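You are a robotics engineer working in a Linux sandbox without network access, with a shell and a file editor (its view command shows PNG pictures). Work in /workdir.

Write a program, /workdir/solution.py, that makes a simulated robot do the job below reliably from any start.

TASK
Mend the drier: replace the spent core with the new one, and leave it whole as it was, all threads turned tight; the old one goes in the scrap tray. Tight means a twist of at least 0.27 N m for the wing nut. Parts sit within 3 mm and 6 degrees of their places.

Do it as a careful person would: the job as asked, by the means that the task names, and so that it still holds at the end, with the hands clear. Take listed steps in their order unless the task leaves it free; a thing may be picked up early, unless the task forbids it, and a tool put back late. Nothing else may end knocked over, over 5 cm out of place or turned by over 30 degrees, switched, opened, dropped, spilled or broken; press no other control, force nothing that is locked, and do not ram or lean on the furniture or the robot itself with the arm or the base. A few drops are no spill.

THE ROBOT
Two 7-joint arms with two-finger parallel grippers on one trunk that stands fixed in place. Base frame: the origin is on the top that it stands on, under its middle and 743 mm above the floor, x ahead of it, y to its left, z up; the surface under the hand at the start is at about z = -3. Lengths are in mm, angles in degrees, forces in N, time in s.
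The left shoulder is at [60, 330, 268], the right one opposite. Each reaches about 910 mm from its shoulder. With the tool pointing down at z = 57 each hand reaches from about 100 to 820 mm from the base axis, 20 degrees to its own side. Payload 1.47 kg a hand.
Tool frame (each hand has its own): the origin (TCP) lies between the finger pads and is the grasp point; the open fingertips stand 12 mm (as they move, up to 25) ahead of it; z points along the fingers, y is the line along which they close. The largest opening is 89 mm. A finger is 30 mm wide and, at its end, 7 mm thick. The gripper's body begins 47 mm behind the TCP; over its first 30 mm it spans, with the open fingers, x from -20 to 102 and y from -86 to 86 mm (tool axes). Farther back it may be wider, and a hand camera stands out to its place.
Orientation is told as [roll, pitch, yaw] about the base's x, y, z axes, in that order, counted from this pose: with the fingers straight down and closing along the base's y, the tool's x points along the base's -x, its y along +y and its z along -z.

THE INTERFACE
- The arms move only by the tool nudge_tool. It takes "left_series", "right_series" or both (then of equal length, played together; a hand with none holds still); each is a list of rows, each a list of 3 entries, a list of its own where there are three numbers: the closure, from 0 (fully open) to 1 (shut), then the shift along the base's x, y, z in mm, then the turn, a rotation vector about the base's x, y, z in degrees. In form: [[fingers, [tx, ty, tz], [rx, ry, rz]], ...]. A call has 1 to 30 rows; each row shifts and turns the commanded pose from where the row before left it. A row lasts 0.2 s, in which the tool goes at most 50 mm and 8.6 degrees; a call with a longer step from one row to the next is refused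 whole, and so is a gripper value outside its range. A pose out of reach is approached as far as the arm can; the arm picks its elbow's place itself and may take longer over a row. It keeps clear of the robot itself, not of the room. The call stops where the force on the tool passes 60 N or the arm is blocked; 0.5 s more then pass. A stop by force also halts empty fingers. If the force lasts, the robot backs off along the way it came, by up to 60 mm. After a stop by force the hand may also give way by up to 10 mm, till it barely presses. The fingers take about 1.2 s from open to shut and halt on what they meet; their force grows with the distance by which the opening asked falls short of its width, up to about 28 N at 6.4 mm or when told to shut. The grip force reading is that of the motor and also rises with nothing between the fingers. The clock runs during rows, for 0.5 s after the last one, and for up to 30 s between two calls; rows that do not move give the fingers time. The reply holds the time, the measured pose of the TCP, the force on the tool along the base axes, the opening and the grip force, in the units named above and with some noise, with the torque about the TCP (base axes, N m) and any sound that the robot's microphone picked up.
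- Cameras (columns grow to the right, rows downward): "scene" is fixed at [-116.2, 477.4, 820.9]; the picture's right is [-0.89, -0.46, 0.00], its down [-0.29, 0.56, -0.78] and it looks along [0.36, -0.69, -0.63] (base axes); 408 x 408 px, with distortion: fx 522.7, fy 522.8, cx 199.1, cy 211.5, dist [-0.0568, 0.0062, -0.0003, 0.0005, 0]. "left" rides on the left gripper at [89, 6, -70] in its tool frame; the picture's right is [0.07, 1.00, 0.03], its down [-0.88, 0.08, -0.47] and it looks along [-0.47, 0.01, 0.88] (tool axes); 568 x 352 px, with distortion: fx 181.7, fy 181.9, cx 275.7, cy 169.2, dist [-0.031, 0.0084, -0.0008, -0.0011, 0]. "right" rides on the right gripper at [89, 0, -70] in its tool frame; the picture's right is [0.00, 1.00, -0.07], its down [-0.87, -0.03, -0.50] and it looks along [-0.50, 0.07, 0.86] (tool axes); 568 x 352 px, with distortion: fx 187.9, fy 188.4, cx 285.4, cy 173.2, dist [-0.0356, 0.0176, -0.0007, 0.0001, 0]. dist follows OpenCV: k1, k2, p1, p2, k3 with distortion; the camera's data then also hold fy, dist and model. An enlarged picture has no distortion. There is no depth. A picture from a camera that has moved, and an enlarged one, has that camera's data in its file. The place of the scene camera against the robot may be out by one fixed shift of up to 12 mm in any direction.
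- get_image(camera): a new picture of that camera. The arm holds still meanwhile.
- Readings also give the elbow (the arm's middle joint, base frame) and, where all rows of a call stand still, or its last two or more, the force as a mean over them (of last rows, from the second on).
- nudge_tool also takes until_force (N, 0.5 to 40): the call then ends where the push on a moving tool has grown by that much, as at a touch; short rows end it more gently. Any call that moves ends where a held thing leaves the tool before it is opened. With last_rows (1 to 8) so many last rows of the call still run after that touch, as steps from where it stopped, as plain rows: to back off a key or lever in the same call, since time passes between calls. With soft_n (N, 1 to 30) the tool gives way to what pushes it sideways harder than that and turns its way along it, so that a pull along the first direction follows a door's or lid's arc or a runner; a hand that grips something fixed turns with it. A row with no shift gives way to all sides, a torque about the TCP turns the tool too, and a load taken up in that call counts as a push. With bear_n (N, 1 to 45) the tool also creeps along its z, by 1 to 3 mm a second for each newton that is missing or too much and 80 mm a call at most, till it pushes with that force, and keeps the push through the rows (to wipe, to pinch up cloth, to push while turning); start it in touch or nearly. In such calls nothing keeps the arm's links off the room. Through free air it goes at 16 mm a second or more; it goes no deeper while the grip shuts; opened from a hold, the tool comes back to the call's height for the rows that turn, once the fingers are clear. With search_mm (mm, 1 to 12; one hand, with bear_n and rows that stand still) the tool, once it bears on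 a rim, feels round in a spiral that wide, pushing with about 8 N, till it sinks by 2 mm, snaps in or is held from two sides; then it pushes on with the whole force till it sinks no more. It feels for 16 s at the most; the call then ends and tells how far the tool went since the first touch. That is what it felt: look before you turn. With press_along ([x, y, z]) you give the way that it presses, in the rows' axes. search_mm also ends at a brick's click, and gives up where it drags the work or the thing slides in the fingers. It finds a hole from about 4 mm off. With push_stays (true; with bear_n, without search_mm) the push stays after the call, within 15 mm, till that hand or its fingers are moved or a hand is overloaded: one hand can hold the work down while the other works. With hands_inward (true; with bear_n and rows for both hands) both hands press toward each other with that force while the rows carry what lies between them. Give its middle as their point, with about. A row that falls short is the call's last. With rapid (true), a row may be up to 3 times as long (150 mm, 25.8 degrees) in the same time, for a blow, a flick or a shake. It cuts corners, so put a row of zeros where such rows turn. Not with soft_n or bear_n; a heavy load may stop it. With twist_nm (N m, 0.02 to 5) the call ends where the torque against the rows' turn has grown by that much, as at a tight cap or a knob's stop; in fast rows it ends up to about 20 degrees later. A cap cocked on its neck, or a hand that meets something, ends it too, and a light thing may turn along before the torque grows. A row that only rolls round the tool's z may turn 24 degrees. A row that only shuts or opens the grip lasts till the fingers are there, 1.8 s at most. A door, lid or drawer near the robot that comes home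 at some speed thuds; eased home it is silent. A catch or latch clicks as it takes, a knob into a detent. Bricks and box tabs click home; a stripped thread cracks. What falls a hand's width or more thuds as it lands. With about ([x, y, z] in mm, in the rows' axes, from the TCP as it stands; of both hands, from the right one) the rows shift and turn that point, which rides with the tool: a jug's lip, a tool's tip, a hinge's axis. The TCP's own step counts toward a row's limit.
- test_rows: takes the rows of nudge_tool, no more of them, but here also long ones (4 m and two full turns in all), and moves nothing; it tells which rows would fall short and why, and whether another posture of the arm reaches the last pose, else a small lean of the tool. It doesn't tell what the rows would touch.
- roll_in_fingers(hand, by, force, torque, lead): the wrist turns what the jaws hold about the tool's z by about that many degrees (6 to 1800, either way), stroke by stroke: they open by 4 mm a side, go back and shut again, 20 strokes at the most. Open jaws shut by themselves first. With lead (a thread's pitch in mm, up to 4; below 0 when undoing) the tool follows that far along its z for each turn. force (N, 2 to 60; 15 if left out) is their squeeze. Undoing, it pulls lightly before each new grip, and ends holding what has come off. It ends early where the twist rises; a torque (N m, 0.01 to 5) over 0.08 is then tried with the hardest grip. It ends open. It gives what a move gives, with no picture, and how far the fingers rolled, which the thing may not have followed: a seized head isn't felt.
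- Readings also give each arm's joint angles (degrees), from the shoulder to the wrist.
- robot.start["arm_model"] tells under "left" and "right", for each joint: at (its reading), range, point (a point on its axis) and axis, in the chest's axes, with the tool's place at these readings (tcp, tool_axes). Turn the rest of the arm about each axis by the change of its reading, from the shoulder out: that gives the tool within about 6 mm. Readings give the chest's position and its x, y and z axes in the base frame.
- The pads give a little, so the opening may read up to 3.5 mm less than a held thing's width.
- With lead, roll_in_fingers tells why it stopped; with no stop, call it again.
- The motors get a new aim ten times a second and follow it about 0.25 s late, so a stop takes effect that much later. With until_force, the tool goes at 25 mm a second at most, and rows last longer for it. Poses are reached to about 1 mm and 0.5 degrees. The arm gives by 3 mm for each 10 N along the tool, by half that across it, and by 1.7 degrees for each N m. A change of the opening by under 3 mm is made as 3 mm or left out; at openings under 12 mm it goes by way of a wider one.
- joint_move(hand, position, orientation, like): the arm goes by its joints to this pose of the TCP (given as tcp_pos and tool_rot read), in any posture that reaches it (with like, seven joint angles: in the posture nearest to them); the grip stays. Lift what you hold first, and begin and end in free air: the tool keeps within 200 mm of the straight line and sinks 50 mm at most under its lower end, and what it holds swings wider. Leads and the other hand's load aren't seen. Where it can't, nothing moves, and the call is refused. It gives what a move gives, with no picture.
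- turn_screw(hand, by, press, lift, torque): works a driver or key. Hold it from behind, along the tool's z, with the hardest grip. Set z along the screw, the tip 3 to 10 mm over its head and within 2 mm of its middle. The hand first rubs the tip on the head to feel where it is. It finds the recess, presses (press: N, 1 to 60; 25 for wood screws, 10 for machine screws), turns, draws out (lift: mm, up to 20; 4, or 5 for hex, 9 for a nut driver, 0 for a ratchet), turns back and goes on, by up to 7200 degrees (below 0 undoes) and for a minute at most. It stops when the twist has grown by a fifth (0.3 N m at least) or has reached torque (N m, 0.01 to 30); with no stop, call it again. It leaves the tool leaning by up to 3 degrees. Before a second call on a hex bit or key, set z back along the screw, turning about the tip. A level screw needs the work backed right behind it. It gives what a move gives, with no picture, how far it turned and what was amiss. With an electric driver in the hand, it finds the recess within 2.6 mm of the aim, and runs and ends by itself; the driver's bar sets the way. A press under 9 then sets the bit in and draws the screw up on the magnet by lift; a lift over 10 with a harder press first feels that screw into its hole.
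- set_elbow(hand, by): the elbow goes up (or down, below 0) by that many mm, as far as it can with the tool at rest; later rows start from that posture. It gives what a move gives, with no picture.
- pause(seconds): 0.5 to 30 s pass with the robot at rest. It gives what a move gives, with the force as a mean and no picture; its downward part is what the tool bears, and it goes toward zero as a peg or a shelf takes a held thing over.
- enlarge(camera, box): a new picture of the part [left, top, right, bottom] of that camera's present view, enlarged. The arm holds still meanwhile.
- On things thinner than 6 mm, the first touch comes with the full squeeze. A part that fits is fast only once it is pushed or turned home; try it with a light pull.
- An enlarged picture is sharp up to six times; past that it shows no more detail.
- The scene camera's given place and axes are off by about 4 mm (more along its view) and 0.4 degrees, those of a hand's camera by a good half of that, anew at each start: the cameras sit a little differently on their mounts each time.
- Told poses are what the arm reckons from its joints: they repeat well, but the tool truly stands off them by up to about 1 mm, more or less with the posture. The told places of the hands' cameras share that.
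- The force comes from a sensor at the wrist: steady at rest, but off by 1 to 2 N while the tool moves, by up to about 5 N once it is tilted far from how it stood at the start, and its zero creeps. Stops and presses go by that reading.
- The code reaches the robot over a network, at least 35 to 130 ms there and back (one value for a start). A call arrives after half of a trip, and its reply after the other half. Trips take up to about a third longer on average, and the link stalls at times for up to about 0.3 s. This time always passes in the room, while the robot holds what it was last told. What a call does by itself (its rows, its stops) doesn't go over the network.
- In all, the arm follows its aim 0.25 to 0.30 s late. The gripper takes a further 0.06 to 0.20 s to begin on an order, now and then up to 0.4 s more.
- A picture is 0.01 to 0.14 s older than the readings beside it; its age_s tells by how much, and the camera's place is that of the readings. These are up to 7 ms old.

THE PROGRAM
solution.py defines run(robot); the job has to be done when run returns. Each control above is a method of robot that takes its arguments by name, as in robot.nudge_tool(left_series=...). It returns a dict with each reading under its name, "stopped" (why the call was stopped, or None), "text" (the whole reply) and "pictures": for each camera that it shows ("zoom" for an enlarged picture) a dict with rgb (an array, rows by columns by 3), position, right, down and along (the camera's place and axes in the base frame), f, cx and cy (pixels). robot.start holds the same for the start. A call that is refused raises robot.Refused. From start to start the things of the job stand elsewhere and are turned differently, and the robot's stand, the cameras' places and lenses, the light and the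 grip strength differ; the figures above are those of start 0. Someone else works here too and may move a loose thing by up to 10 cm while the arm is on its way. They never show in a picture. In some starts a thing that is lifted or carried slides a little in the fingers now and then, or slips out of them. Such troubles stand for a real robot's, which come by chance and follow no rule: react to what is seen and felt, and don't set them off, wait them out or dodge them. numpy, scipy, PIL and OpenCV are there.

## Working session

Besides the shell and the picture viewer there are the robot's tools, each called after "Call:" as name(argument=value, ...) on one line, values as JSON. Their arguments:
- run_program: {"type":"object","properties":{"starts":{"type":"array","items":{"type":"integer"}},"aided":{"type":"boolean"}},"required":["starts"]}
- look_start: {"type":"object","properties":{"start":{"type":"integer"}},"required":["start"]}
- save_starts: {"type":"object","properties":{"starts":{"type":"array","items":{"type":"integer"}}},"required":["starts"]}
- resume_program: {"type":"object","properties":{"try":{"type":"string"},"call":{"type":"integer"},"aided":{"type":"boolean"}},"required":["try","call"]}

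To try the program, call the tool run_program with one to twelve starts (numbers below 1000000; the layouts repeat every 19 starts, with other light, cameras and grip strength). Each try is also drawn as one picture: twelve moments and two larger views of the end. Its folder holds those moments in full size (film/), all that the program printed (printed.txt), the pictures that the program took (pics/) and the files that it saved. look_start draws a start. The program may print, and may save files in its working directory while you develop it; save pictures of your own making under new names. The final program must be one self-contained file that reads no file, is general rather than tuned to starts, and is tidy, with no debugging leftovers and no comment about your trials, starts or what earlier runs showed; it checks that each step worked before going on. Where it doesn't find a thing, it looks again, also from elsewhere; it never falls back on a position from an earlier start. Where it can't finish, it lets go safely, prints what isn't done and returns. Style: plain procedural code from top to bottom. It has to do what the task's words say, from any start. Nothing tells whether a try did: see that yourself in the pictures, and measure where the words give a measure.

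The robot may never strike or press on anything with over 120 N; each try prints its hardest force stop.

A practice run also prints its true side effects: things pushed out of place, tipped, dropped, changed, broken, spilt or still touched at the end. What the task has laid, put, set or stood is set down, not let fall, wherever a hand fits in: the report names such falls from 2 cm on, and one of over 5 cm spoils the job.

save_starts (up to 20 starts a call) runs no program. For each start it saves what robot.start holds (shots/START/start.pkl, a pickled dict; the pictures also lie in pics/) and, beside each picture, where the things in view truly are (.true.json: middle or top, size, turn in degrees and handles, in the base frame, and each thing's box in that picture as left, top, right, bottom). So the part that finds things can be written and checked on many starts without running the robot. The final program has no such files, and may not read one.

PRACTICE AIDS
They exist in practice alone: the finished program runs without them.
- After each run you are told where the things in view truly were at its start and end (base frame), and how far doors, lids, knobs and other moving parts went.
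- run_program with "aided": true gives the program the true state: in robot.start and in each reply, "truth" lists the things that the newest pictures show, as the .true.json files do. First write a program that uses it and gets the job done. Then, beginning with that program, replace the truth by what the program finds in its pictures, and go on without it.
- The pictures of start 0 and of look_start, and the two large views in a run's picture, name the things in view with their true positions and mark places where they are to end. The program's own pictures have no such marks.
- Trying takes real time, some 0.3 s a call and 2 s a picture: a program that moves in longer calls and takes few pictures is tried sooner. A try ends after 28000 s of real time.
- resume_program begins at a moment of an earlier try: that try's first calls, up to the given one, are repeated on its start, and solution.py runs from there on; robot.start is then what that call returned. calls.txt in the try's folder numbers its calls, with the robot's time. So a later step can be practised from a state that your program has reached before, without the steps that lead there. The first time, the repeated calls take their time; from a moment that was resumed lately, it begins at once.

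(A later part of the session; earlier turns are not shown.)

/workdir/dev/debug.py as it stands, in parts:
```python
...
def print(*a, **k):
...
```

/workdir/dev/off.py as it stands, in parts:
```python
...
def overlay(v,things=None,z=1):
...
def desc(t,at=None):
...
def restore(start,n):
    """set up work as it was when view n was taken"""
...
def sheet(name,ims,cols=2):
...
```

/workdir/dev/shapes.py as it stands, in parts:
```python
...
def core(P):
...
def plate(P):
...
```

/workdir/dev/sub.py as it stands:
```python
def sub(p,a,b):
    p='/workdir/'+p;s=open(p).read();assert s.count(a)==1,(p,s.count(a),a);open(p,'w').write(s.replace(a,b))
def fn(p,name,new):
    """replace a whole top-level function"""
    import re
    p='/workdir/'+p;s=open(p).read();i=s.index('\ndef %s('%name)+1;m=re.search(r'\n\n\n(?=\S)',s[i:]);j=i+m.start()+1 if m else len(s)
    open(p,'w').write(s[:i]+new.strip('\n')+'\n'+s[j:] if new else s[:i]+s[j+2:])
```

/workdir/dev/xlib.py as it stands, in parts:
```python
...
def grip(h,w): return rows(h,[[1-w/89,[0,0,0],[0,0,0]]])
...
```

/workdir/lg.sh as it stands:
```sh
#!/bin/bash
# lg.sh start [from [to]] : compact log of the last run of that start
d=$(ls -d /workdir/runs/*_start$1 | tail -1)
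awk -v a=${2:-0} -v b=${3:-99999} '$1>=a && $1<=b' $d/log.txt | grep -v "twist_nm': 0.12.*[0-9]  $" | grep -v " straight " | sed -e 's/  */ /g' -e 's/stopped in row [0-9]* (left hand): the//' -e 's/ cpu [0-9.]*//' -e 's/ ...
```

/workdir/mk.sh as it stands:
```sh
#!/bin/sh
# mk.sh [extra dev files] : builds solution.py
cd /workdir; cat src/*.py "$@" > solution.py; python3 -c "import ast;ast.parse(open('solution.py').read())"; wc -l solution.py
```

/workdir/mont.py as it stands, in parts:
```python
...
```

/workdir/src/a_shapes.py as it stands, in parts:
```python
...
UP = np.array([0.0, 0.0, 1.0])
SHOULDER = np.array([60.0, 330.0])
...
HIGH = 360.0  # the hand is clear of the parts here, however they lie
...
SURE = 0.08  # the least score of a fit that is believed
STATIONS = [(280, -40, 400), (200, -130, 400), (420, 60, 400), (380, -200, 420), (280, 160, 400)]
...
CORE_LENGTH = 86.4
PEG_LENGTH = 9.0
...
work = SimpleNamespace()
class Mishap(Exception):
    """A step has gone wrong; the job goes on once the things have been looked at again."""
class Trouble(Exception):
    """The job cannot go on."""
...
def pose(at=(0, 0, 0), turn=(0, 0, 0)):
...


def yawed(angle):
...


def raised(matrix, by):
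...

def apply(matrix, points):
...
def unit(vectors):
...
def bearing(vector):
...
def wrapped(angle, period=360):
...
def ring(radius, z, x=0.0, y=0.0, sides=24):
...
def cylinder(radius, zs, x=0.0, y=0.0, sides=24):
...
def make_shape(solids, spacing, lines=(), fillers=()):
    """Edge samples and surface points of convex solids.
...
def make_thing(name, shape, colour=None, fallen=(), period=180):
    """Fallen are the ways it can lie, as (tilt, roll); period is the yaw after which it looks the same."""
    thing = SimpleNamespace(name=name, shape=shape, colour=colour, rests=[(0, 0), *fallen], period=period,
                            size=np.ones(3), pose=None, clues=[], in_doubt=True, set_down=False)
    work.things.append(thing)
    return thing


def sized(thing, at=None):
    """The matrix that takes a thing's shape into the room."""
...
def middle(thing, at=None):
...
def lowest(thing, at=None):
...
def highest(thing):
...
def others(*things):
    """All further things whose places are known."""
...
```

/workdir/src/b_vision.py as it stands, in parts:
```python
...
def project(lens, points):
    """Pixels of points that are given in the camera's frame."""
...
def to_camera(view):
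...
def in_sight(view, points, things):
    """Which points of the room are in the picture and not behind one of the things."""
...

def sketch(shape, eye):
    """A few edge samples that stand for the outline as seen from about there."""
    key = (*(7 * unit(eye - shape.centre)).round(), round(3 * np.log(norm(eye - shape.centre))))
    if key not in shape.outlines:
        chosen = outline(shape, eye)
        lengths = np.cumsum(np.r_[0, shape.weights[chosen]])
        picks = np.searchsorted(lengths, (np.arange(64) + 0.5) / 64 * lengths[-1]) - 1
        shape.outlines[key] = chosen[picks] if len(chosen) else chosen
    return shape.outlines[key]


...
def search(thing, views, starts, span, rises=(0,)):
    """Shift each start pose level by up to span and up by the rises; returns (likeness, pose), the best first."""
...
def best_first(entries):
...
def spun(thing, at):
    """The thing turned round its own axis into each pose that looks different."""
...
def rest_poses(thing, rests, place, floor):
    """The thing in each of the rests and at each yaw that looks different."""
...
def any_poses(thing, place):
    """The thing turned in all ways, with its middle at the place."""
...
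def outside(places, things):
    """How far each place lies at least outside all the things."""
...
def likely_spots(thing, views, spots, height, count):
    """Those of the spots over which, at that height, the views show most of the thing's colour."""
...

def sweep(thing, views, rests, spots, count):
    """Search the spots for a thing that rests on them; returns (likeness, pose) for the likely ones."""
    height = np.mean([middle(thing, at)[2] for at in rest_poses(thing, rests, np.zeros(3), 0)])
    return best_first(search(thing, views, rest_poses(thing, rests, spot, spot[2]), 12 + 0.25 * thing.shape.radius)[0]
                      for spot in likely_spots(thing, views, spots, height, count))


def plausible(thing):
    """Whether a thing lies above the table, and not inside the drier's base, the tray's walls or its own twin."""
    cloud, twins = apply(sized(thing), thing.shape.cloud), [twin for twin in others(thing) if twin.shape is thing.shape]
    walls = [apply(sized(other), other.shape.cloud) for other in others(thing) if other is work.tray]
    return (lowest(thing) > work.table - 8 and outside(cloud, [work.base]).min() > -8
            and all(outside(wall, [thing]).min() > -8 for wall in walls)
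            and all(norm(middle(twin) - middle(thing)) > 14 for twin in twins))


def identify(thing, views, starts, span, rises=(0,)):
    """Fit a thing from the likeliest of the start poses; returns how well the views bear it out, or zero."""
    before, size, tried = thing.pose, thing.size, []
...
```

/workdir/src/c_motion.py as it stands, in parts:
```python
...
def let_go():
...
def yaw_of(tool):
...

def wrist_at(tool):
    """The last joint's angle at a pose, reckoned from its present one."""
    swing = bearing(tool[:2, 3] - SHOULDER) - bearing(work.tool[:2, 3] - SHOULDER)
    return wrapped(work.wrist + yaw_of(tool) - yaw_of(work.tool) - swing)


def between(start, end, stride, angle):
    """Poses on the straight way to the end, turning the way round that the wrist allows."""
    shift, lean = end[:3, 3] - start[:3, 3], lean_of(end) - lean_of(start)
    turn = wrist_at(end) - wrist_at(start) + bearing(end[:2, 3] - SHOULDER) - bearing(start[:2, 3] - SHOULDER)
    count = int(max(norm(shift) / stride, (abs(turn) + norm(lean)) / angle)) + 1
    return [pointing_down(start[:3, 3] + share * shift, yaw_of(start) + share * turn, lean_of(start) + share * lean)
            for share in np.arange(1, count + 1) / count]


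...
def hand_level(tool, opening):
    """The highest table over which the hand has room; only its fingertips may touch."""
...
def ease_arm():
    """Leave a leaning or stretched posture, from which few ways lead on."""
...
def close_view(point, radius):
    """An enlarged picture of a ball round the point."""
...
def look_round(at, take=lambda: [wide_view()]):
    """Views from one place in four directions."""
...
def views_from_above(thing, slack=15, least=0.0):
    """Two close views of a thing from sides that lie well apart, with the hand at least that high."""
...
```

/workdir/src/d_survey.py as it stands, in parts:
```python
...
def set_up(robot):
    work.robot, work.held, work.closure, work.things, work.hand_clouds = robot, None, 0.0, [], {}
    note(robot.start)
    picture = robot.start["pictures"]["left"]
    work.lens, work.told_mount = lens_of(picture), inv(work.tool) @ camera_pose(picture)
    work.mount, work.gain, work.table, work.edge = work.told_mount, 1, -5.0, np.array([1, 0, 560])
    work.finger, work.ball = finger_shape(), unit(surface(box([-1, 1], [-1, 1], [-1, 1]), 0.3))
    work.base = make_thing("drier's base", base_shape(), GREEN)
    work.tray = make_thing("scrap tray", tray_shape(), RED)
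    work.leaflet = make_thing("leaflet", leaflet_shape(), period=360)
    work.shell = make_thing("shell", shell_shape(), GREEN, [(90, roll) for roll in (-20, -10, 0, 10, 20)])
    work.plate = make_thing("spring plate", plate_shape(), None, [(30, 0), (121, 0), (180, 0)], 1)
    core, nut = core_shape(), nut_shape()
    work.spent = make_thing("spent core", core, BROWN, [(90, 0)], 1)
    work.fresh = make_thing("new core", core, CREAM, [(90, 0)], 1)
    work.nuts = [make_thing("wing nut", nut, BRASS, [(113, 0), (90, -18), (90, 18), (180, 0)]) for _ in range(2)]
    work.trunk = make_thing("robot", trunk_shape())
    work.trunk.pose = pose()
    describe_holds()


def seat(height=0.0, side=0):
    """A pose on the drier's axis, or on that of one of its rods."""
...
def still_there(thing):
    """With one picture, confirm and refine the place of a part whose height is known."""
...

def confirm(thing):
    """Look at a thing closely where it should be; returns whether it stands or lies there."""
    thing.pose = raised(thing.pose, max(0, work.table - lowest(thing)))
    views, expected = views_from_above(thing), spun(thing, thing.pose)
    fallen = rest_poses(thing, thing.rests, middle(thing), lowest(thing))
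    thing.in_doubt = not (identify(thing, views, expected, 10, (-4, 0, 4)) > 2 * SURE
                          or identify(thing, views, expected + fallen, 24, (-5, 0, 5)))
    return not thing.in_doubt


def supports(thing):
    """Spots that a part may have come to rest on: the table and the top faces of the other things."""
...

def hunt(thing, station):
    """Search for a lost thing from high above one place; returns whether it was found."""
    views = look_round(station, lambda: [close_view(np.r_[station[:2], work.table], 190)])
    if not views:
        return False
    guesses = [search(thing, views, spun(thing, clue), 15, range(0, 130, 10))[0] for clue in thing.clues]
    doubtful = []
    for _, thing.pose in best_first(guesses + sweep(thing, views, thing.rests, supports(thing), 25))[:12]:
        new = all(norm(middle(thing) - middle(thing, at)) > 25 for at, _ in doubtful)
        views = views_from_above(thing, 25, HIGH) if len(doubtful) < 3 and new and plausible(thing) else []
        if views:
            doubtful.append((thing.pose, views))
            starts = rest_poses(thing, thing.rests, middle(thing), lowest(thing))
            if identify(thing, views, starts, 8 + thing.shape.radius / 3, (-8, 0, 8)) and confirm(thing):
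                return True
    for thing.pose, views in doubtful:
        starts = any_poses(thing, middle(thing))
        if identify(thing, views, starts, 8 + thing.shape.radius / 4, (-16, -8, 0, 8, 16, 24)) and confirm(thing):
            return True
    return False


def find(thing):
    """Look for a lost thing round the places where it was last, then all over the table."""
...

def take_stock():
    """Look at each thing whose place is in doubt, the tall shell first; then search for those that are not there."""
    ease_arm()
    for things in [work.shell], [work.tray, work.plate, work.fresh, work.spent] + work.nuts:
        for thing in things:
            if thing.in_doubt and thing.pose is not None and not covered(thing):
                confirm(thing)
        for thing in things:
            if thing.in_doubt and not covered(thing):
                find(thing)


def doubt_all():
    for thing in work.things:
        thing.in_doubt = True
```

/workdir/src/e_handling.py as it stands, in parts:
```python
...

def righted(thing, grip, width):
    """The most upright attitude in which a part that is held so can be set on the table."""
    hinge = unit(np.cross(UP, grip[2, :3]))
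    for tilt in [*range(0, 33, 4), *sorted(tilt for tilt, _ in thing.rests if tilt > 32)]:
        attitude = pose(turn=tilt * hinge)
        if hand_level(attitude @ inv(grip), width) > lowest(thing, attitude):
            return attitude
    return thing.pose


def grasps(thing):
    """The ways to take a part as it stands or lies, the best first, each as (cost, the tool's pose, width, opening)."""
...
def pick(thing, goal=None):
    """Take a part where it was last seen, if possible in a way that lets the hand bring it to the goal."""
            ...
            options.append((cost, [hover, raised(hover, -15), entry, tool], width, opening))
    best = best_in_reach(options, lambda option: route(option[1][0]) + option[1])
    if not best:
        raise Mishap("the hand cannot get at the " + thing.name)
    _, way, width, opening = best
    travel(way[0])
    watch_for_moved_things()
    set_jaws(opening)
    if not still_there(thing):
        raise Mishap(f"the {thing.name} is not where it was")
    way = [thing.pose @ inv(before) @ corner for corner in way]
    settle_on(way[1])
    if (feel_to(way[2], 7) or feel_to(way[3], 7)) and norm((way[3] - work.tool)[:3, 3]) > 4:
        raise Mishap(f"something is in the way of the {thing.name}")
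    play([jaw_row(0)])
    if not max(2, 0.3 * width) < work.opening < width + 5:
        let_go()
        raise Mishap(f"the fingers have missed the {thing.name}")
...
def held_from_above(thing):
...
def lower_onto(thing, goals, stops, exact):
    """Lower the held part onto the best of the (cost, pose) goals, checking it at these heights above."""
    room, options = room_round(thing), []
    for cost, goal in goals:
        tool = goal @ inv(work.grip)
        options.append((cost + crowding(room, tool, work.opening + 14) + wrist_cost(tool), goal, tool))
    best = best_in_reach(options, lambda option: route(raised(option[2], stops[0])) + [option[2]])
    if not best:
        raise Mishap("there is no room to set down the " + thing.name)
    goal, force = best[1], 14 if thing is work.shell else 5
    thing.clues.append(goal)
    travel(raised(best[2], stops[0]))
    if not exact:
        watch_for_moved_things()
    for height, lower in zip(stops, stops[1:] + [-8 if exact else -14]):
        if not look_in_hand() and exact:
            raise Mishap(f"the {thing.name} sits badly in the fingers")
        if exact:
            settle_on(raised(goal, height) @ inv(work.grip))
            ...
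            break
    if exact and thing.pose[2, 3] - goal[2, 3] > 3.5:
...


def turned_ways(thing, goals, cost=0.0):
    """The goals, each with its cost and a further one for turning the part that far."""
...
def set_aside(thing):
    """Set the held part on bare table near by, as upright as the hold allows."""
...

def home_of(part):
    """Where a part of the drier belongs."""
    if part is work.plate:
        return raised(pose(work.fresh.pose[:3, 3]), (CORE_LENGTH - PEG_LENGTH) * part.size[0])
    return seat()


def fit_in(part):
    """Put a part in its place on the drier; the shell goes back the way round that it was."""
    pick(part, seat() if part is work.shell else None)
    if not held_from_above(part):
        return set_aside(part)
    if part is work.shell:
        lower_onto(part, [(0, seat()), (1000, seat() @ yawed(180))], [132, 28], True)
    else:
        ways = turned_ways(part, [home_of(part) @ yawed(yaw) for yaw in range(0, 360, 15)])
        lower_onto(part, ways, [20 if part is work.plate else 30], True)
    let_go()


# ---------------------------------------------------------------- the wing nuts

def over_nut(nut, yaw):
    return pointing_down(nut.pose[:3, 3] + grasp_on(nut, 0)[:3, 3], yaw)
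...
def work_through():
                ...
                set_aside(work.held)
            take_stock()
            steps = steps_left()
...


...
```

```bash
cd /workdir && mkdir -p old/src_v4 && cp src/*.py old/src_v4/ && cat > /tmp/p5.py <<'EOF'
exec(open('/workdir/dev/sub.py').read())
# 1 wrist wrap
fn('src/c_motion.py','wrist_at','''
def wrist_at(tool):
    """The last joint's angle at a pose, reckoned from its present one."""
    swing = bearing(tool[:2, 3] - SHOULDER) - bearing(work.tool[:2, 3] - SHOULDER)
    angle = work.wrist + wrapped(yaw_of(tool) - yaw_of(work.tool) - swing)
    return angle if abs(angle) < 190 else wrapped(angle)
''')
sub('src/c_motion.py','''    count = int(max(norm(shift) / stride''','''    if abs(wrapped(turn)) < 3:
        turn = wrapped(turn)
    count = int(max(norm(shift) / stride''')
# 2 shades
sub('src/a_shapes.py',"size=np.ones(3), pose=None, clues=[], in_doubt=True, set_down=False)",
 "size=np.ones(3), pose=None, clues=[], in_doubt=True, set_down=False,\n                            shade=np.nan, unseen_at=np.full(3, np.inf))")
sub('src/b_vision.py','''def sketch(shape, eye):''','''def shade_of(thing, views):
    """How bright a thing is in the views."""
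    cloud, values = apply(sized(thing), thing.shape.cloud), []
    for view in views:
        seen = cloud[in_sight(view, cloud, others() + view.fingers)]
        column, line = project(view.lens, apply(to_camera(view), seen)).astype(int).T
        values += list(view.image[line, column, 1])
    return np.median(values) if values else np.nan


def sketch(shape, eye):''')
fn('src/b_vision.py','plausible','''
def plausible(thing):
    """Whether a thing lies above the table, and not inside the drier's base, a core, the tray's walls or its twin."""
    cloud = apply(sized(thing), thing.shape.cloud)
    cores = [core for core in (work.spent, work.fresh) if core is not thing and not core.in_doubt]
    walls = [apply(sized(other), other.shape.cloud) for other in others(thing) if other is work.tray]
    return (lowest(thing) > work.table - 8
            and outside(cloud, [work.base]).min() > -8 and outside(cloud, cores).min() > -PEG_LENGTH - 5
            and all(outside(wall, [thing]).min() > -8 for wall in walls)
            and all(norm(middle(twin) - middle(thing)) > 14 for twin in others(thing) if twin.shape is thing.shape))
''')
fn('src/d_survey.py','confirm','''
def confirm(thing):
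    """Look at a thing closely where it should be; returns whether it stands or lies there."""
    thing.pose = raised(thing.pose, max(0, work.table - lowest(thing)))
    views, expected = views_from_above(thing), spun(thing, thing.pose)
    fallen = rest_poses(thing, thing.rests, middle(thing), lowest(thing))
    thing.in_doubt = not (identify(thing, views, expected, 10, (-4, 0, 4)) > 2 * SURE
                          or identify(thing, views, expected + fallen, 24, (-5, 0, 5)))
    thing.shade = np.nan if thing.in_doubt else shade_of(thing, views)
    return not thing.in_doubt
''')
fn('src/d_survey.py','find','''
def find(things):
    """Look for those things that are lost, first round the places where they were last, then all over the table."""
    for station, thing in product([None] + STATIONS, things):
        if to_be_seen(thing):
            before, thing.pose = thing.pose, None
            if before is not None:
                thing.clues = [before]
            near = np.clip(np.mean([clue[:2, 3] for clue in thing.clues], axis=0), (170, -160), (450, 160))
            if not hunt(thing, station or (*near, HIGH)):
                thing.pose = before
    for thing in filter(to_be_seen, things):
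        raise Trouble("cannot find the " + thing.name)
''')
fn('src/d_survey.py','covered','')
sub('src/d_survey.py','''def find(things):''','''def to_be_seen(thing):
    """Whether a thing's place is in doubt, and it is not hidden under the shell or the spring plate."""
    covered = thing.pose is not None and any(
        lid.pose is not None and norm((middle(lid) - middle(thing))[:2]) < 20 and highest(lid) > highest(thing)
        for lid in (work.shell, work.plate))
    return thing.in_doubt and not covered


def find(things):''')
fn('src/d_survey.py','take_stock','''
def take_stock():
    """Look at each thing whose place is in doubt, the tall shell first; then search for those that are not there."""
    ease_arm()
    for things in [work.shell], [work.tray, work.fresh, work.spent, work.plate] + work.nuts:
        for thing in things:
            if thing.pose is not None and to_be_seen(thing):
                confirm(thing)
        find(things)
    # The cores have the same shape; the darker one is the spent one.
    if work.spent.shade > 1.15 * work.fresh.shade:
        work.spent.pose, work.fresh.pose = work.fresh.pose, work.spent.pose
        raise Mishap("one core was taken for the other")
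''')
sub('src/d_survey.py','8 + thing.shape.radius / 4, (-16','8 + thing.shape.radius / 2.5, (-16')
# 3 release a little above the table
fn('src/e_handling.py','righted','''
def righted(thing, grip, width):
    """The most upright attitude in which a part that is held so can be let go on the table, or just over it."""
    hinge = unit(np.cross(UP, grip[2, :3]))
    standing = [(tilt, 0) for tilt in range(0, 21, 4)] + [(0, 6)]
    for tilt, gap in standing + sorted((tilt, 12) for tilt, _ in thing.rests[1:]):
        attitude = pose(turn=tilt * hinge)
        if hand_level(attitude @ inv(grip), width) + gap > lowest(thing, attitude):
            return attitude
    return thing.pose
''')
sub('src/e_handling.py','''        tool = goal @ inv(work.grip)
        options.append''','''        tool = goal @ inv(work.grip)
        tool = raised(tool, np.clip(work.table + 0.1 - hand_level(tool, work.opening + 14), 0, 14))
        options.append''')
sub('src/e_handling.py','''    if not still_there(thing):
        raise Mishap(f"the {thing.name} is not where it was")''','''    # A part may show badly from here: once it has been confirmed in the same place again, it is taken all the same.
    if not still_there(thing) and norm(middle(thing) - thing.unseen_at) > 5:
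        thing.unseen_at = middle(thing)
        raise Mishap(f"the {thing.name} is not where it was")''')
fn('src/e_handling.py','home_of','''
def home_of(part):
    """Where a part of the drier belongs."""
    if part is work.plate:
        return raised(pose((work.fresh.pose - seat())[:3, 3]) @ seat(), (CORE_LENGTH - PEG_LENGTH) * part.size[0])
    return seat()
''')
fn('src/e_handling.py','fit_in','''
def fit_in(part):
    """Put a part in its place on the drier; plate and shell go back the way round that they were, if they can."""
    home = home_of(part)
    pick(part, None if part is work.fresh else home)
    if not held_from_above(part):
        return set_aside(part)
    turned = [home @ yawed(yaw) for yaw in range(0, 360, 15)]
    if part is work.fresh:
        lower_onto(part, turned_ways(part, turned), [30], True)
    elif part is work.plate:
        lower_onto(part, [(0, home)] + turned_ways(part, turned, 100), [20], True)
    else:
        lower_onto(part, [(0, home), (1000, home @ yawed(180))], [132, 28], True)
    let_go()
''')
EOF
python3 /tmp/p5.py && ./mk.sh && grep -n "covered" src/*.py; W=170 ./lg.sh 4 380 1100 | grep -v " \. \| x " | grep -E "plate|PRINT|DROP|MOVED" | head -50
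```

```text
1711 solution.py
src/a_shapes.py:130:    covered = np.zeros(len(points), bool)
src/a_shapes.py:134:        covered |= np.where(rate < 0, crossing, 0.004).max(1) < np.where(rate > 0, crossing, 1).min(1)
src/a_shapes.py:135:    return covered
src/d_survey.py:180:    covered = thing.pose is not None and any(
src/d_survey.py:183:    return thing.in_doubt and not covered
 407.5 identify -> 0.29 spring plate [335.5 -53.2 122.2] foot 106.8 yaw 94.6 tilt 0.9 | true [335, -53, 124] foot 107.0 yaw -86.0 tilt 0 v39-40 q 0.77 l 0.38 c247
 412.1 still_there -> True spring plate [335.6 -52.9 122.2] foot 106.8 yaw 94.6 tilt 0.9 | true [335, -53, 124] foot 107.0 yaw -86.0 tilt 0 v42-42 q 0.78 l 0.30 c252
 416.7 pick -> None spring plate [335.6 -52.9 122.2] foot 106.8 yaw 94.6 tilt 0.9 | true [335, -53, 124] foot 107.0 yaw -86.0 tilt 0 v41-42 c255
 420.3 DROP ('spring plate', 1, 'across', 0.2) [284.1 -43.9 172.9]
 429.1 PRINT Mishap: the spring plate has slipped.
 537.6 identify -> 0.0 spring plate [470. -192. 10.2] foot 18.2 yaw -100.0 tilt 121.0 | true [176, -78, 11] foot -22.0 yaw -73.0 tilt 118 v63-64 q 0.36 l 0.05 c350
 548.5 identify -> 0.0 spring plate [84. -250. 10.2] foot 18.2 yaw 180.0 tilt 121.0 | true [176, -78, 11] foot -22.0 yaw -73.0 tilt 118 v65-66 q 0.27 l 0.08 c357
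 557.2 identify -> 0.0 spring plate [474. -156. 10.2] foot 18.2 yaw -90.0 tilt 121.0 | true [176, -78, 11] foot -22.0 yaw -73.0 tilt 118 v67-68 q 0.26 l 0.07 c363
 557.2 identify -> 0.0 spring plate [470. -192. 10.2] foot 18.2 yaw -100.0 tilt 121.0 | true [176, -78, 11] foot -22.0 yaw -73.0 tilt 118 v63-64 q 0.47 l 0.14 c363
 557.2 identify -> 0.0 spring plate [84. -250. 10.2] foot 18.2 yaw 180.0 tilt 121.0 | true [176, -78, 11] foot -22.0 yaw -73.0 tilt 118 v65-66 q 0.27 l 0.12 c363
 557.2 identify -> 0.0 spring plate [474. -156. 10.2] foot 18.2 yaw -90.0 tilt 121.0 | true [176, -78, 11] foot -22.0 yaw -73.0 tilt 118 v67-68 q 0.31 l 0.12 c363
 557.2 hunt -> False spring plate [474. -156. 10.2] foot 18.2 yaw -90.0 tilt 121.0 | true [176, -78, 11] foot -22.0 yaw -73.0 tilt 118 v59-68 c363
 623.4 identify -> 0.0 spring plate [132. -322. 10.2] foot 18.2 yaw 100.0 tilt 121.0 | true [176, -78, 11] foot -22.0 yaw -73.0 tilt 118 v73-74 q 0.24 l 0.12 c383
 632.9 identify -> 0.0 spring plate [94. -252. 10.2] foot 18.2 yaw 180.0 tilt 121.0 | true [176, -78, 11] foot -22.0 yaw -73.0 tilt 118 v75-76 q 0.26 l 0.08 c389
 650.7 identify -> 0.0 spring plate [476. -182. 10.2] foot 18.2 yaw -100.0 tilt 121.0 | true [176, -78, 11] foot -22.0 yaw -73.0 tilt 118 v77-78 q 0.35 l 0.06 c421
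 650.7 identify -> 0.0 spring plate [132. -322. 10.2] foot 18.2 yaw 100.0 tilt 121.0 | true [176, -78, 11] foot -22.0 yaw -73.0 tilt 118 v73-74 q 0.38 l 0.18 c421
 650.7 identify -> 0.0 spring plate [94. -252. 10.2] foot 18.2 yaw 180.0 tilt 121.0 | true [176, -78, 11] foot -22.0 yaw -73.0 tilt 118 v75-76 q 0.28 l 0.13 c421
 650.7 identify -> 0.0 spring plate [476. -182. 10.2] foot 18.2 yaw -100.0 tilt 121.0 | true [176, -78, 11] foot -22.0 yaw -73.0 tilt 118 v77-78 q 0.46 l 0.13 c421
 650.7 hunt -> False spring plate [476. -182. 10.2] foot 18.2 yaw -100.0 tilt 121.0 | true [176, -78, 11] foot -22.0 yaw -73.0 tilt 118 v69-78 c421
 720.7 identify -> 0.0 spring plate [472. -186. 10.2] foot 18.2 yaw -100.0 tilt 121.0 | true [176, -78, 11] foot -22.0 yaw -73.0 tilt 118 v83-84 q 0.36 l 0.12 c463
 736.4 identify -> 0.0 spring plate [484. -292. 10.2] foot 18.2 yaw -110.0 tilt 121.0 | true [176, -78, 11] foot -22.0 yaw -73.0 tilt 118 v85-86 q 0.34 l 0.18 c495
 751.1 identify -> 0.0 spring plate [466. -240. 10.2] foot 18.2 yaw -100.0 tilt 121.0 | true [176, -78, 11] foot -22.0 yaw -73.0 tilt 118 v87-88 q 0.28 l 0.15 c527
 751.1 identify -> 0.0 spring plate [472. -186. 10.2] foot 18.2 yaw -100.0 tilt 121.0 | true [176, -78, 11] foot -22.0 yaw -73.0 tilt 118 v83-84 q 0.46 l 0.16 c527
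 751.1 identify -> 0.0 spring plate [484. -292. 10.2] foot 18.2 yaw -110.0 tilt 121.0 | true [176, -78, 11] foot -22.0 yaw -73.0 tilt 118 v85-86 q 0.47 l 0.16 c527
 751.1 identify -> 0.0 spring plate [466. -240. 10.2] foot 18.2 yaw -100.0 tilt 121.0 | true [176, -78, 11] foot -22.0 yaw -73.0 tilt 118 v87-88 q 0.39 l 0.13 c527
 751.1 hunt -> False spring plate [466. -240. 10.2] foot 18.2 yaw -100.0 tilt 121.0 | true [176, -78, 11] foot -22.0 yaw -73.0 tilt 118 v79-88 c527
 812.3 identify -> 0.16 spring plate [452.2 45.3 72.3] foot 87.7 yaw 4.5 tilt 175.6 | true [176, -78, 11] foot -22.0 yaw -73.0 tilt 118 v93-94 q 0.63 l 0.25 c542
 820.2 identify -> 0.17 spring plate [450.2 45.3 67.2] foot 82.7 yaw 4.2 tilt 178.4 | true [176, -78, 11] foot -22.0 yaw -73.0 tilt 118 v95-96 q 0.61 l 0.28 c548
 820.2 hunt -> True spring plate [450.2 45.3 67.2] foot 82.7 yaw 4.2 tilt 178.4 | true [176, -78, 11] foot -22.0 yaw -73.0 tilt 118 v89-96 c548
 828.6 still_there -> True spring plate [450.6 44.9 67.2] foot 82.7 yaw 4.0 tilt 178.4 | true [176, -78, 11] foot -22.0 yaw -73.0 tilt 118 v98-98 q 0.51 l 0.21 c553
 836.1 pick -> None spring plate [450.6 44.9 67.2] foot 82.7 yaw 4.0 tilt 178.4 | true [176, -78, 11] foot -22.0 yaw -73.0 tilt 118 v97-98 c559
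 844.9 MOVED new core [[450.0, 45.0, 33.0]] [468.0, 245.0, 24.0] -116.0 80
 844.9 look_in_hand -> False spring plate [489.1 220.3 32.4] foot 40.2 yaw 122.4 tilt 120.2 | true [176, -78, 11] foot -22.0 yaw -73.0 tilt 118 v100-100 grip [-0.2 0.1 -2
 847.7 lower_onto -> None spring plate [490. 220. 10.1] foot 18.1 yaw 122.2 tilt 121.0 | true [176, -78, 11] foot -22.0 yaw -73.0 tilt 118 v99-100 c564
 862.6 MOVED new core [[468.0, 245.0, 24.0]] [472.0, 249.0, 17.0] -140.0 90
 867.4 identify -> 0.0 spring plate [490. 220. 10.1] foot 18.1 yaw 122.2 tilt 121.0 | true [176, -78, 11] foot -22.0 yaw -73.0 tilt 118 v101-102 q 0.39 l 0.02 c631
 867.4 identify -> 0.0 spring plate [490. 220. 10.1] foot 18.1 yaw 122.2 tilt 121.0 | true [176, -78, 11] foot -22.0 yaw -73.0 tilt 118 v101-102 q 0.40 l 0.05 c631
 922.1 identify -> 0.0 spring plate [106. 250. 10.2] foot 18.2 yaw 0.0 tilt 121.0 | true [176, -78, 11] foot -22.0 yaw -73.0 tilt 118 v107-108 q 0.32 l 0.12 c650
 942.7 identify -> 0.0 spring plate [516. -140. 10.2] foot 18.2 yaw 120.0 tilt 121.0 | true [176, -78, 11] foot -22.0 yaw -73.0 tilt 118 v109-110 q 0.41 l 0.08 c674
 952.6 identify -> 0.13 spring plate [176.5 -80. 10. ] foot 17.3 yaw 9.8 tilt 118.2 | true [176, -78, 11] foot -22.0 yaw -73.0 tilt 118 v111-112 q 0.68 l 0.19 c681
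 960.6 identify -> 0.12 spring plate [176.5 -79.8 11.9] foot 19.2 yaw 8.9 tilt 118.2 | true [176, -78, 11] foot -22.0 yaw -73.0 tilt 118 v113-114 q 0.57 l 0.21 c687
 960.6 identify -> 0.12 spring plate [176.5 -79.8 11.9] foot 19.2 yaw 8.9 tilt 118.2 | true [176, -78, 11] foot -22.0 yaw -73.0 tilt 118 v113-114 q 0.57 l 0.21 c687
 960.6 hunt -> True spring plate [176.5 -79.8 11.9] foot 19.2 yaw 8.9 tilt 118.2 | true [176, -78, 11] foot -22.0 yaw -73.0 tilt 118 v103-114 c687
 973.1 still_there -> True spring plate [176.4 -79.7 11.9] foot 19.2 yaw 9.9 tilt 118.2 | true [176, -78, 11] foot -22.0 yaw -73.0 tilt 118 v116-116 q 0.67 l 0.23 c692
 981.0 pick -> None spring plate [176.4 -79.7 11.9] foot 19.2 yaw 9.9 tilt 118.2 | true [176, -78, 11] foot -22.0 yaw -73.0 tilt 118 v115-116 c698
 985.7 look_in_hand -> True spring plate [128.9 -34.4 31.1] foot 39.6 yaw 43.4 tilt 123.4 | true [129, -34, 30] foot -3.0 yaw -41.0 tilt 121 v118-118 grip [8.7 0. 4. ] [-
 988.2 lower_onto -> None spring plate [130. -35. 10.1] foot 18.1 yaw 42.5 tilt 121.0 | true [129, -34, 30] foot -3.0 yaw -41.0 tilt 121 v117-118 c703
 996.6 identify -> 0.12 spring plate [129.9 -35.5 11. ] foot 18.2 yaw 40.5 tilt 117.8 | true [130, -34, 10] foot -23.0 yaw -39.0 tilt 118 v119-120 q 0.61 l 0.20 c711
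 996.6 identify -> 0.12 spring plate [129.9 -35.5 11. ] foot 18.2 yaw 40.5 tilt 117.8 | true [130, -34, 10] foot -23.0 yaw -39.0 tilt 118 v119-120 q 0.61 l 0.20 c711
1006.1 still_there -> True spring plate [129.9 -35.2 11. ] foot 18.2 yaw 41.3 tilt 117.8 | true [130, -34, 10] foot -23.0 yaw -39.0 tilt 118 v122-122 q 0.72 l 0.20 c716
```

```bash
cd /workdir && cat > dev/h5.py <<'EOF'
exec(open('/workdir/dev/off.py').read())
restore('020_start4',115);P=work.plate.pose.copy()
V=views('020_start4',[59,60,61,62,113,114])
sheet('/tmp/b.png',[overlay(v,[work.plate] if v.n>100 else []) for v in V],2)
EOF
python3 dev/h5.py
```

```text
(no output)
```

View /tmp/b.png

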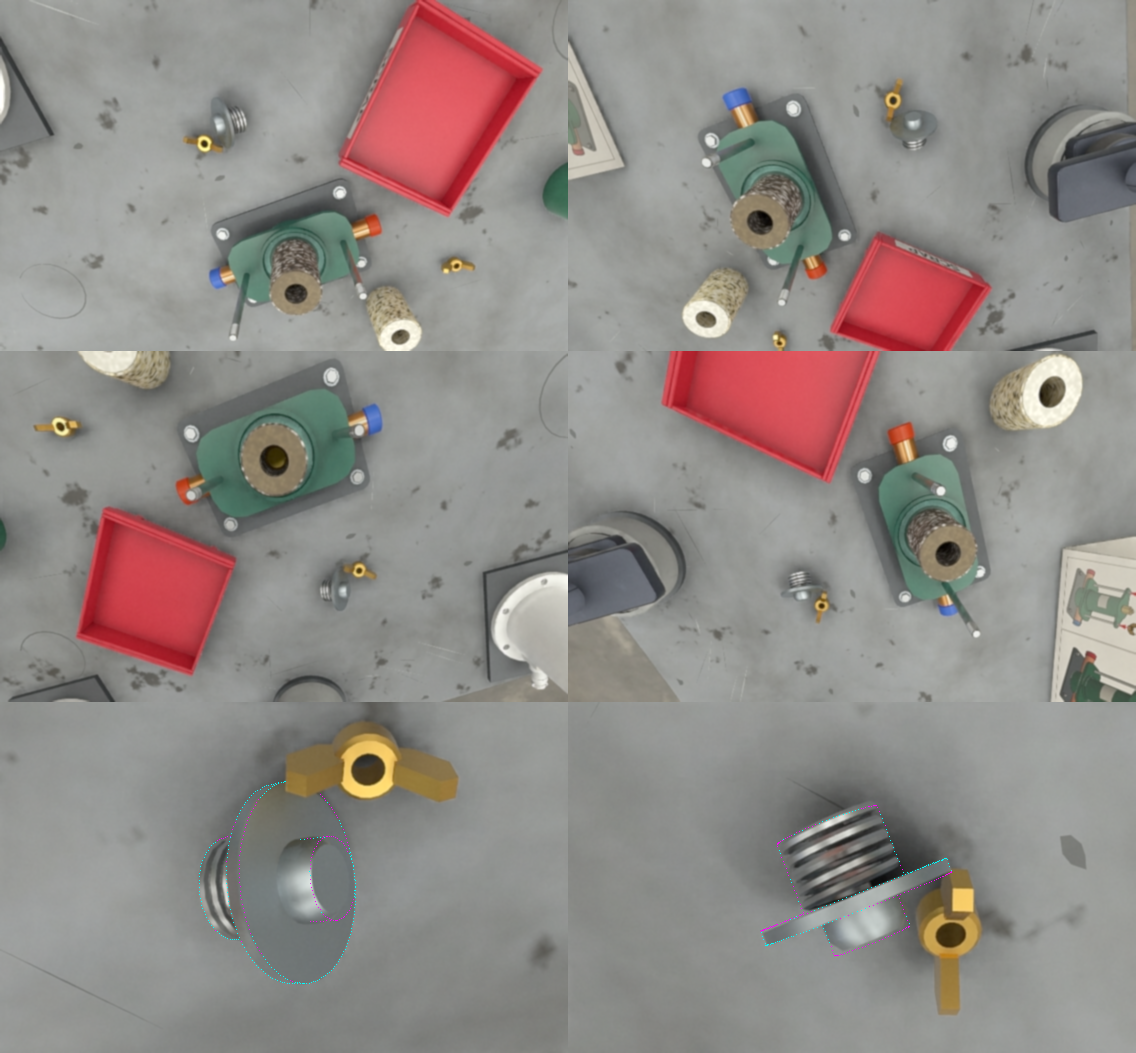

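```bash
cd /workdir && cat > dev/h6.py <<'EOF'
exec(open('/workdir/dev/off.py').read())
import re
def plate2(zs):
    solids = [cylinder(10.5, (0, PEG_LENGTH)), cylinder(25.7, (PEG_LENGTH, 12.8), sides=32), cylinder(14, (12.8, 32))]
    return make_shape(solids, 1, [(ring(11.3, 32), UP)]+[(ring(14.1,z),ring(1,0)) for z in zs])
S={'0':plate2([]),'3':plate2([17.6,22.4,27.2]),'5':plate2([16,19.2,22.4,25.6,28.8])}
for d in sorted(glob.glob('runs/019_start*')+glob.glob('runs/020_start*')):
    s=d[5:];k=0
    for l in open(d+'/log.txt'):
        m=re.search(r'hunt -> (\w+) spring plate .* true \[(.*?)\].* tilt (\d+) v(\d+)-',l)
        if not m or k>=3: continue
        k+=1;n=int(m[4]);T=np.array(m[2].split(','),float)
        restore(s,n)
        if not hasattr(work,'edge') or work.edge is None: continue
        V=views(s,range(n,n+4));t=work.plate;t.pose=None;out=[]
        for name,sh in S.items():
            t.shape=sh
            G=sweep(t,V,t.rests,supports(t),25)
            r=[i for i,(sc,at) in enumerate(G) if norm(middle(t,at)-T)<18]
            f=[sc for i,(sc,at) in enumerate(G) if norm(middle(t,at)-T)>35]
            out.append('%s: rank %s %.2f/%.2f'%(name,r[:1],G[r[0]][0] if r else 0,f[0] if f else 0))
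        print(s,n,m[1],T,m[3],' | '.join(out),flush=True)
EOF
timeout 570 python3 dev/h6.py
```

```text
019_start12 74 True [325.   8. 123.] 0 0: rank [] 0.00/0.20 | 3: rank [] 0.00/0.23 | 5: rank [] 0.00/0.27
019_start12 100 True [478. 100.  12.] 0 0: rank [0] 0.46/0.21 | 3: rank [0] 0.43/0.21 | 5: rank [0] 0.43/0.20
019_start7 57 True [399.   4.  13.] 0 0: rank [0] 0.45/0.13 | 3: rank [0] 0.43/0.13 | 5: rank [0] 0.43/0.15
020_start1 136 True [279. -19.  14.] 0 0: rank [0] 0.43/0.22 | 3: rank [0] 0.40/0.22 | 5: rank [0] 0.39/0.24
020_start12 57 True [326.   8. 123.] 0 0: rank [0] 0.34/0.23 | 3: rank [0] 0.33/0.22 | 5: rank [0] 0.31/0.24
020_start12 82 False [222.  46.  84.] 0 0: rank [] 0.00/0.26 | 3: rank [] 0.00/0.24 | 5: rank [] 0.00/0.25
```

```bash
cd /workdir && cat > dev/h7.py <<'EOF'
exec(open('/workdir/dev/off.py').read())
import re,cProfile
def plate2(zs):
    solids = [cylinder(10.5, (0, PEG_LENGTH)), cylinder(25.7, (PEG_LENGTH, 12.8), sides=32), cylinder(14, (12.8, 32))]
    return make_shape(solids, 1, [(ring(11.3, 32), UP)]+[(ring(14.1,z),ring(1,0)) for z in zs])
S={'0':plate2([]),'5':plate2([16,19.2,22.4,25.6,28.8])}
for s,n,T in eval(sys.argv[1]):
        restore(s,n);T=np.array(T)
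        V=views(s,range(n,n+4));t=work.plate;t.pose=None;out=[]
        t0=time.time();sp=supports(t);t1=time.time()
        height = np.mean([middle(t, at)[2] for at in rest_poses(t, t.rests, np.zeros(3), 0)])
        L=likely_spots(t,V,sp,height,80);t2=time.time()
        print(s,n,'spot rank',[(i,p) for i,p in enumerate(L) if norm(p+height*UP-T)<28],len(L),'t %.1f %.1f'%(t1-t0,t2-t1))
        for name,sh in S.items():
            t.shape=sh;t0=time.time()
            G=sweep(t,V,t.rests,sp,25)
            r=[i for i,(sc,at) in enumerate(G) if norm(middle(t,at)-T)<18]
            f=[(round(float(sc),2),middle(t,at).round().tolist()) for i,(sc,at) in enumerate(G) if norm(middle(t,at)-T)>35]
            print('  %s: rank %s %.2f'%(name,r[:1],G[r[0]][0] if r else 0),f[:4],'t %.0f'%(time.time()-t0),flush=True)
EOF
export OMP_NUM_THREADS=1 OPENBLAS_NUM_THREADS=1
(timeout 560 python3 dev/h7.py "[('020_start4',59,(176,-78,11)),('020_start4',69,(176,-78,11))]" > /tmp/o1.txt &
timeout 560 python3 dev/h7.py "[('020_start4',79,(176,-78,11)),('019_start12',74,(325,8,123))]" > /tmp/o2.txt; wait); cat /tmp/o1.txt /tmp/o2.txt
```

```text
020_start4 59 spot rank [(0, array([176. , -80. ,  -9.5])), (29, array([192. , -56. ,  -9.5])), (69, array([152. , -64. ,  -9.5]))] 80 t 0.0 0.5
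  0: rank [9] 0.14 [(0.29, [470.0, -192.0, 10.0]), (0.27, [466.0, -212.0, 10.0]), (0.26, [472.0, -188.0, 10.0]), (0.25, [84.0, -250.0, 10.0])] t 31
  5: rank [13] 0.13 [(0.26, [492.0, -172.0, 10.0]), (0.24, [72.0, -264.0, 10.0]), (0.24, [490.0, -180.0, 10.0]), (0.22, [478.0, -214.0, 10.0])] t 31
020_start4 69 spot rank [(0, array([176. , -80. ,  -9.5])), (22, array([192. , -56. ,  -9.5])), (77, array([152. , -64. ,  -9.5]))] 80 t 0.0 0.4
  0: rank [12] 0.15 [(0.22, [132.0, -322.0, 10.0]), (0.21, [94.0, -252.0, 10.0]), (0.2, [476.0, -182.0, 10.0]), (0.19, [116.0, -252.0, 10.0])] t 32
  5: rank [14] 0.13 [(0.21, [82.0, -268.0, 10.0]), (0.2, [490.0, -196.0, 10.0]), (0.19, [134.0, -324.0, 10.0]), (0.19, [102.0, -252.0, 10.0])] t 31
020_start4 79 spot rank [(4, array([176. , -80. ,  -9.5])), (53, array([192. , -56. ,  -9.5])), (71, array([152. , -64. ,  -9.5]))] 80 t 0.0 0.5
  0: rank [7] 0.17 [(0.28, [470.0, -192.0, 10.0]), (0.27, [474.0, -180.0, 10.0]), (0.25, [462.0, -248.0, 10.0]), (0.25, [460.0, -278.0, 10.0])] t 31
  5: rank [7] 0.16 [(0.26, [488.0, -172.0, 10.0]), (0.24, [488.0, -172.0, 10.0]), (0.23, [480.0, -292.0, 10.0]), (0.2, [476.0, -222.0, 10.0])] t 32
019_start12 74 spot rank [] 80 t 0.0 0.4
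  0: rank [] 0.00 [(0.22, [136.0, 308.0, 15.0]), (0.2, [532.0, 28.0, 89.0]), (0.2, [74.0, 244.0, 15.0]), (0.19, [462.0, -240.0, 15.0])] t 31
  5: rank [] 0.00 [(0.27, [66.0, 268.0, 15.0]), (0.21, [462.0, -240.0, 15.0]), (0.2, [136.0, 308.0, 15.0]), (0.19, [492.0, -116.0, 15.0])] t 31
```

```bash
cd /workdir && cat > /tmp/p6.py <<'EOF'
exec(open('/workdir/dev/sub.py').read())
fn('src/b_vision.py','sweep','''
def sweep(thing, views, rests, spots, count):
    """Search the spots for a thing that rests on them; returns (likeness, pose) for those with most of its colour."""
    height = np.mean([middle(thing, at)[2] for at in rest_poses(thing, rests, np.zeros(3), 0)])
    return [search(thing, views, rest_poses(thing, rests, spot, spot[2]), 12 + 0.25 * thing.shape.radius)[0]
            for spot in likely_spots(thing, views, spots, height, count)]
''')
fn('src/b_vision.py','plausible','''
def plausible(thing):
    """Whether a thing lies above the table, and not inside a fixture, a core, the tray's walls or its own twin."""
    cloud = apply(sized(thing), thing.shape.cloud)
    fixtures = [fixture for fixture in (work.base, work.leaflet, work.trunk) if fixture.pose is not None]
    cores = [core for core in (work.spent, work.fresh) if core is not thing and not core.in_doubt]
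    walls = [apply(sized(other), other.shape.cloud) for other in others(thing) if other is work.tray]
    return (lowest(thing) > work.table - 8
            and outside(cloud, fixtures).min() > -8 and outside(cloud, cores).min() > -PEG_LENGTH - 5
            and all(outside(wall, [thing]).min() > -8 for wall in walls)
            and all(norm(middle(twin) - middle(thing)) > 14 for twin in others(thing) if twin.shape is thing.shape))
''')
fn('src/d_survey.py','hunt','''
def hunt(thing, station):
    """Search for a lost thing from high above one place; returns whether it was found."""
    views = look_round(station, lambda: [close_view(np.r_[station[:2], work.table], 190)])
    if not views:
        return False
    swept = sweep(thing, views, thing.rests, supports(thing), 25)
    guesses = best_first(swept + [search(thing, views, spun(thing, at), 15, range(0, 130, 10))[0] for at in thing.clues])
    doubtful = []
    for _, thing.pose in guesses[:1] + swept[:1] + guesses[1:]:
        new = all(norm(middle(thing) - middle(thing, at)) > 25 for at, _ in doubtful)
        views = views_from_above(thing, 25, HIGH) if len(doubtful) < 4 and new and plausible(thing) else []
        if views:
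            doubtful.append((thing.pose, views))
            starts = rest_poses(thing, thing.rests, middle(thing), lowest(thing))
            if identify(thing, views, starts, 8 + thing.shape.radius / 3, (-8, 0, 8)) and confirm(thing):
                return True
    for thing.pose, views in doubtful:
        starts = any_poses(thing, middle(thing))
        if identify(thing, views, starts, 8 + thing.shape.radius / 2.5, (-16, -8, 0, 8, 16, 24)) and confirm(thing):
            return True
    return False
''')
sub('src/d_survey.py','(121, 0)','(119, 0)')
EOF
python3 /tmp/p6.py && ./mk.sh && cat > dev/h8.py <<'EOF'
exec(open('/workdir/dev/off.py').read())
restore('020_start12',61);work.spent.in_doubt=work.fresh.in_doubt=False
t=work.plate;P=t.pose;print(desc(t),plausible(t),outside(apply(sized(t),t.shape.cloud),[work.spent]).min())
V=views('020_start12',range(57,61));t.pose=None
for sc,at in best_first(sweep(t,V,t.rests,supports(t),8)): t.pose=at;print('%.2f'%sc,desc(t),plausible(t),'%.1f'%outside(apply(sized(t),t.shape.cloud),[work.spent]).min());t.pose=None
t.pose=P;V=views('020_start12',[61,62])
print(identify(t,V,rest_poses(t,t.rests,middle(t),lowest(t)),8+t.shape.radius/3,(-8,0,8)),desc(t),outside(apply(sized(t),t.shape.cloud),[work.spent]).min())
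EOF
python3 dev/h8.py
```

```text
1713 solution.py
spring plate [325.7   8.7 122.2] foot 107.4 yaw 94.1 tilt 0.0 size [92.5 92.5 92.5] True -8.870209847171864
0.34 spring plate [325.2   7.7 130.1] foot 115.3 yaw 0.0 tilt 0.0 size [92.5 92.5 92.5] True -0.4
0.34 spring plate [326.2   8.3 130.4] foot 115.6 yaw 0.0 tilt 0.0 size [92.5 92.5 92.5] True -0.0
0.23 spring plate [ 480. -108.   15.] foot 22.1 yaw -110.0 tilt 119.0 size [92.5 92.5 92.5] True 161.9
0.22 spring plate [ 470. -132.   15.] foot 22.1 yaw -110.0 tilt 119.0 size [92.5 92.5 92.5] True 170.0
0.07 spring plate [374. -44.  15.] foot 22.1 yaw -90.0 tilt 119.0 size [92.5 92.5 92.5] True 30.0
0.07 spring plate [290.1 -58.4  16.4] foot 3.6 yaw -30.0 tilt 30.0 size [92.5 92.5 92.5] True 28.5
0.07 spring plate [276.2  55.9  18.1] foot 25.3 yaw 100.0 tilt 119.0 size [92.5 92.5 92.5] True 27.4
0.06 spring plate [366.1  65.4  18.1] foot 25.3 yaw -70.0 tilt 119.0 size [92.5 92.5 92.5] True 29.2
0.3135527377786256 spring plate [327.    8.2 123.2] foot 108.4 yaw 94.1 tilt 2.0 size [92.5 92.5 92.5] -7.822118522334037
```

```bash
cd /workdir && ./mk.sh dev/debug.py
```

```text
1807 solution.py
```

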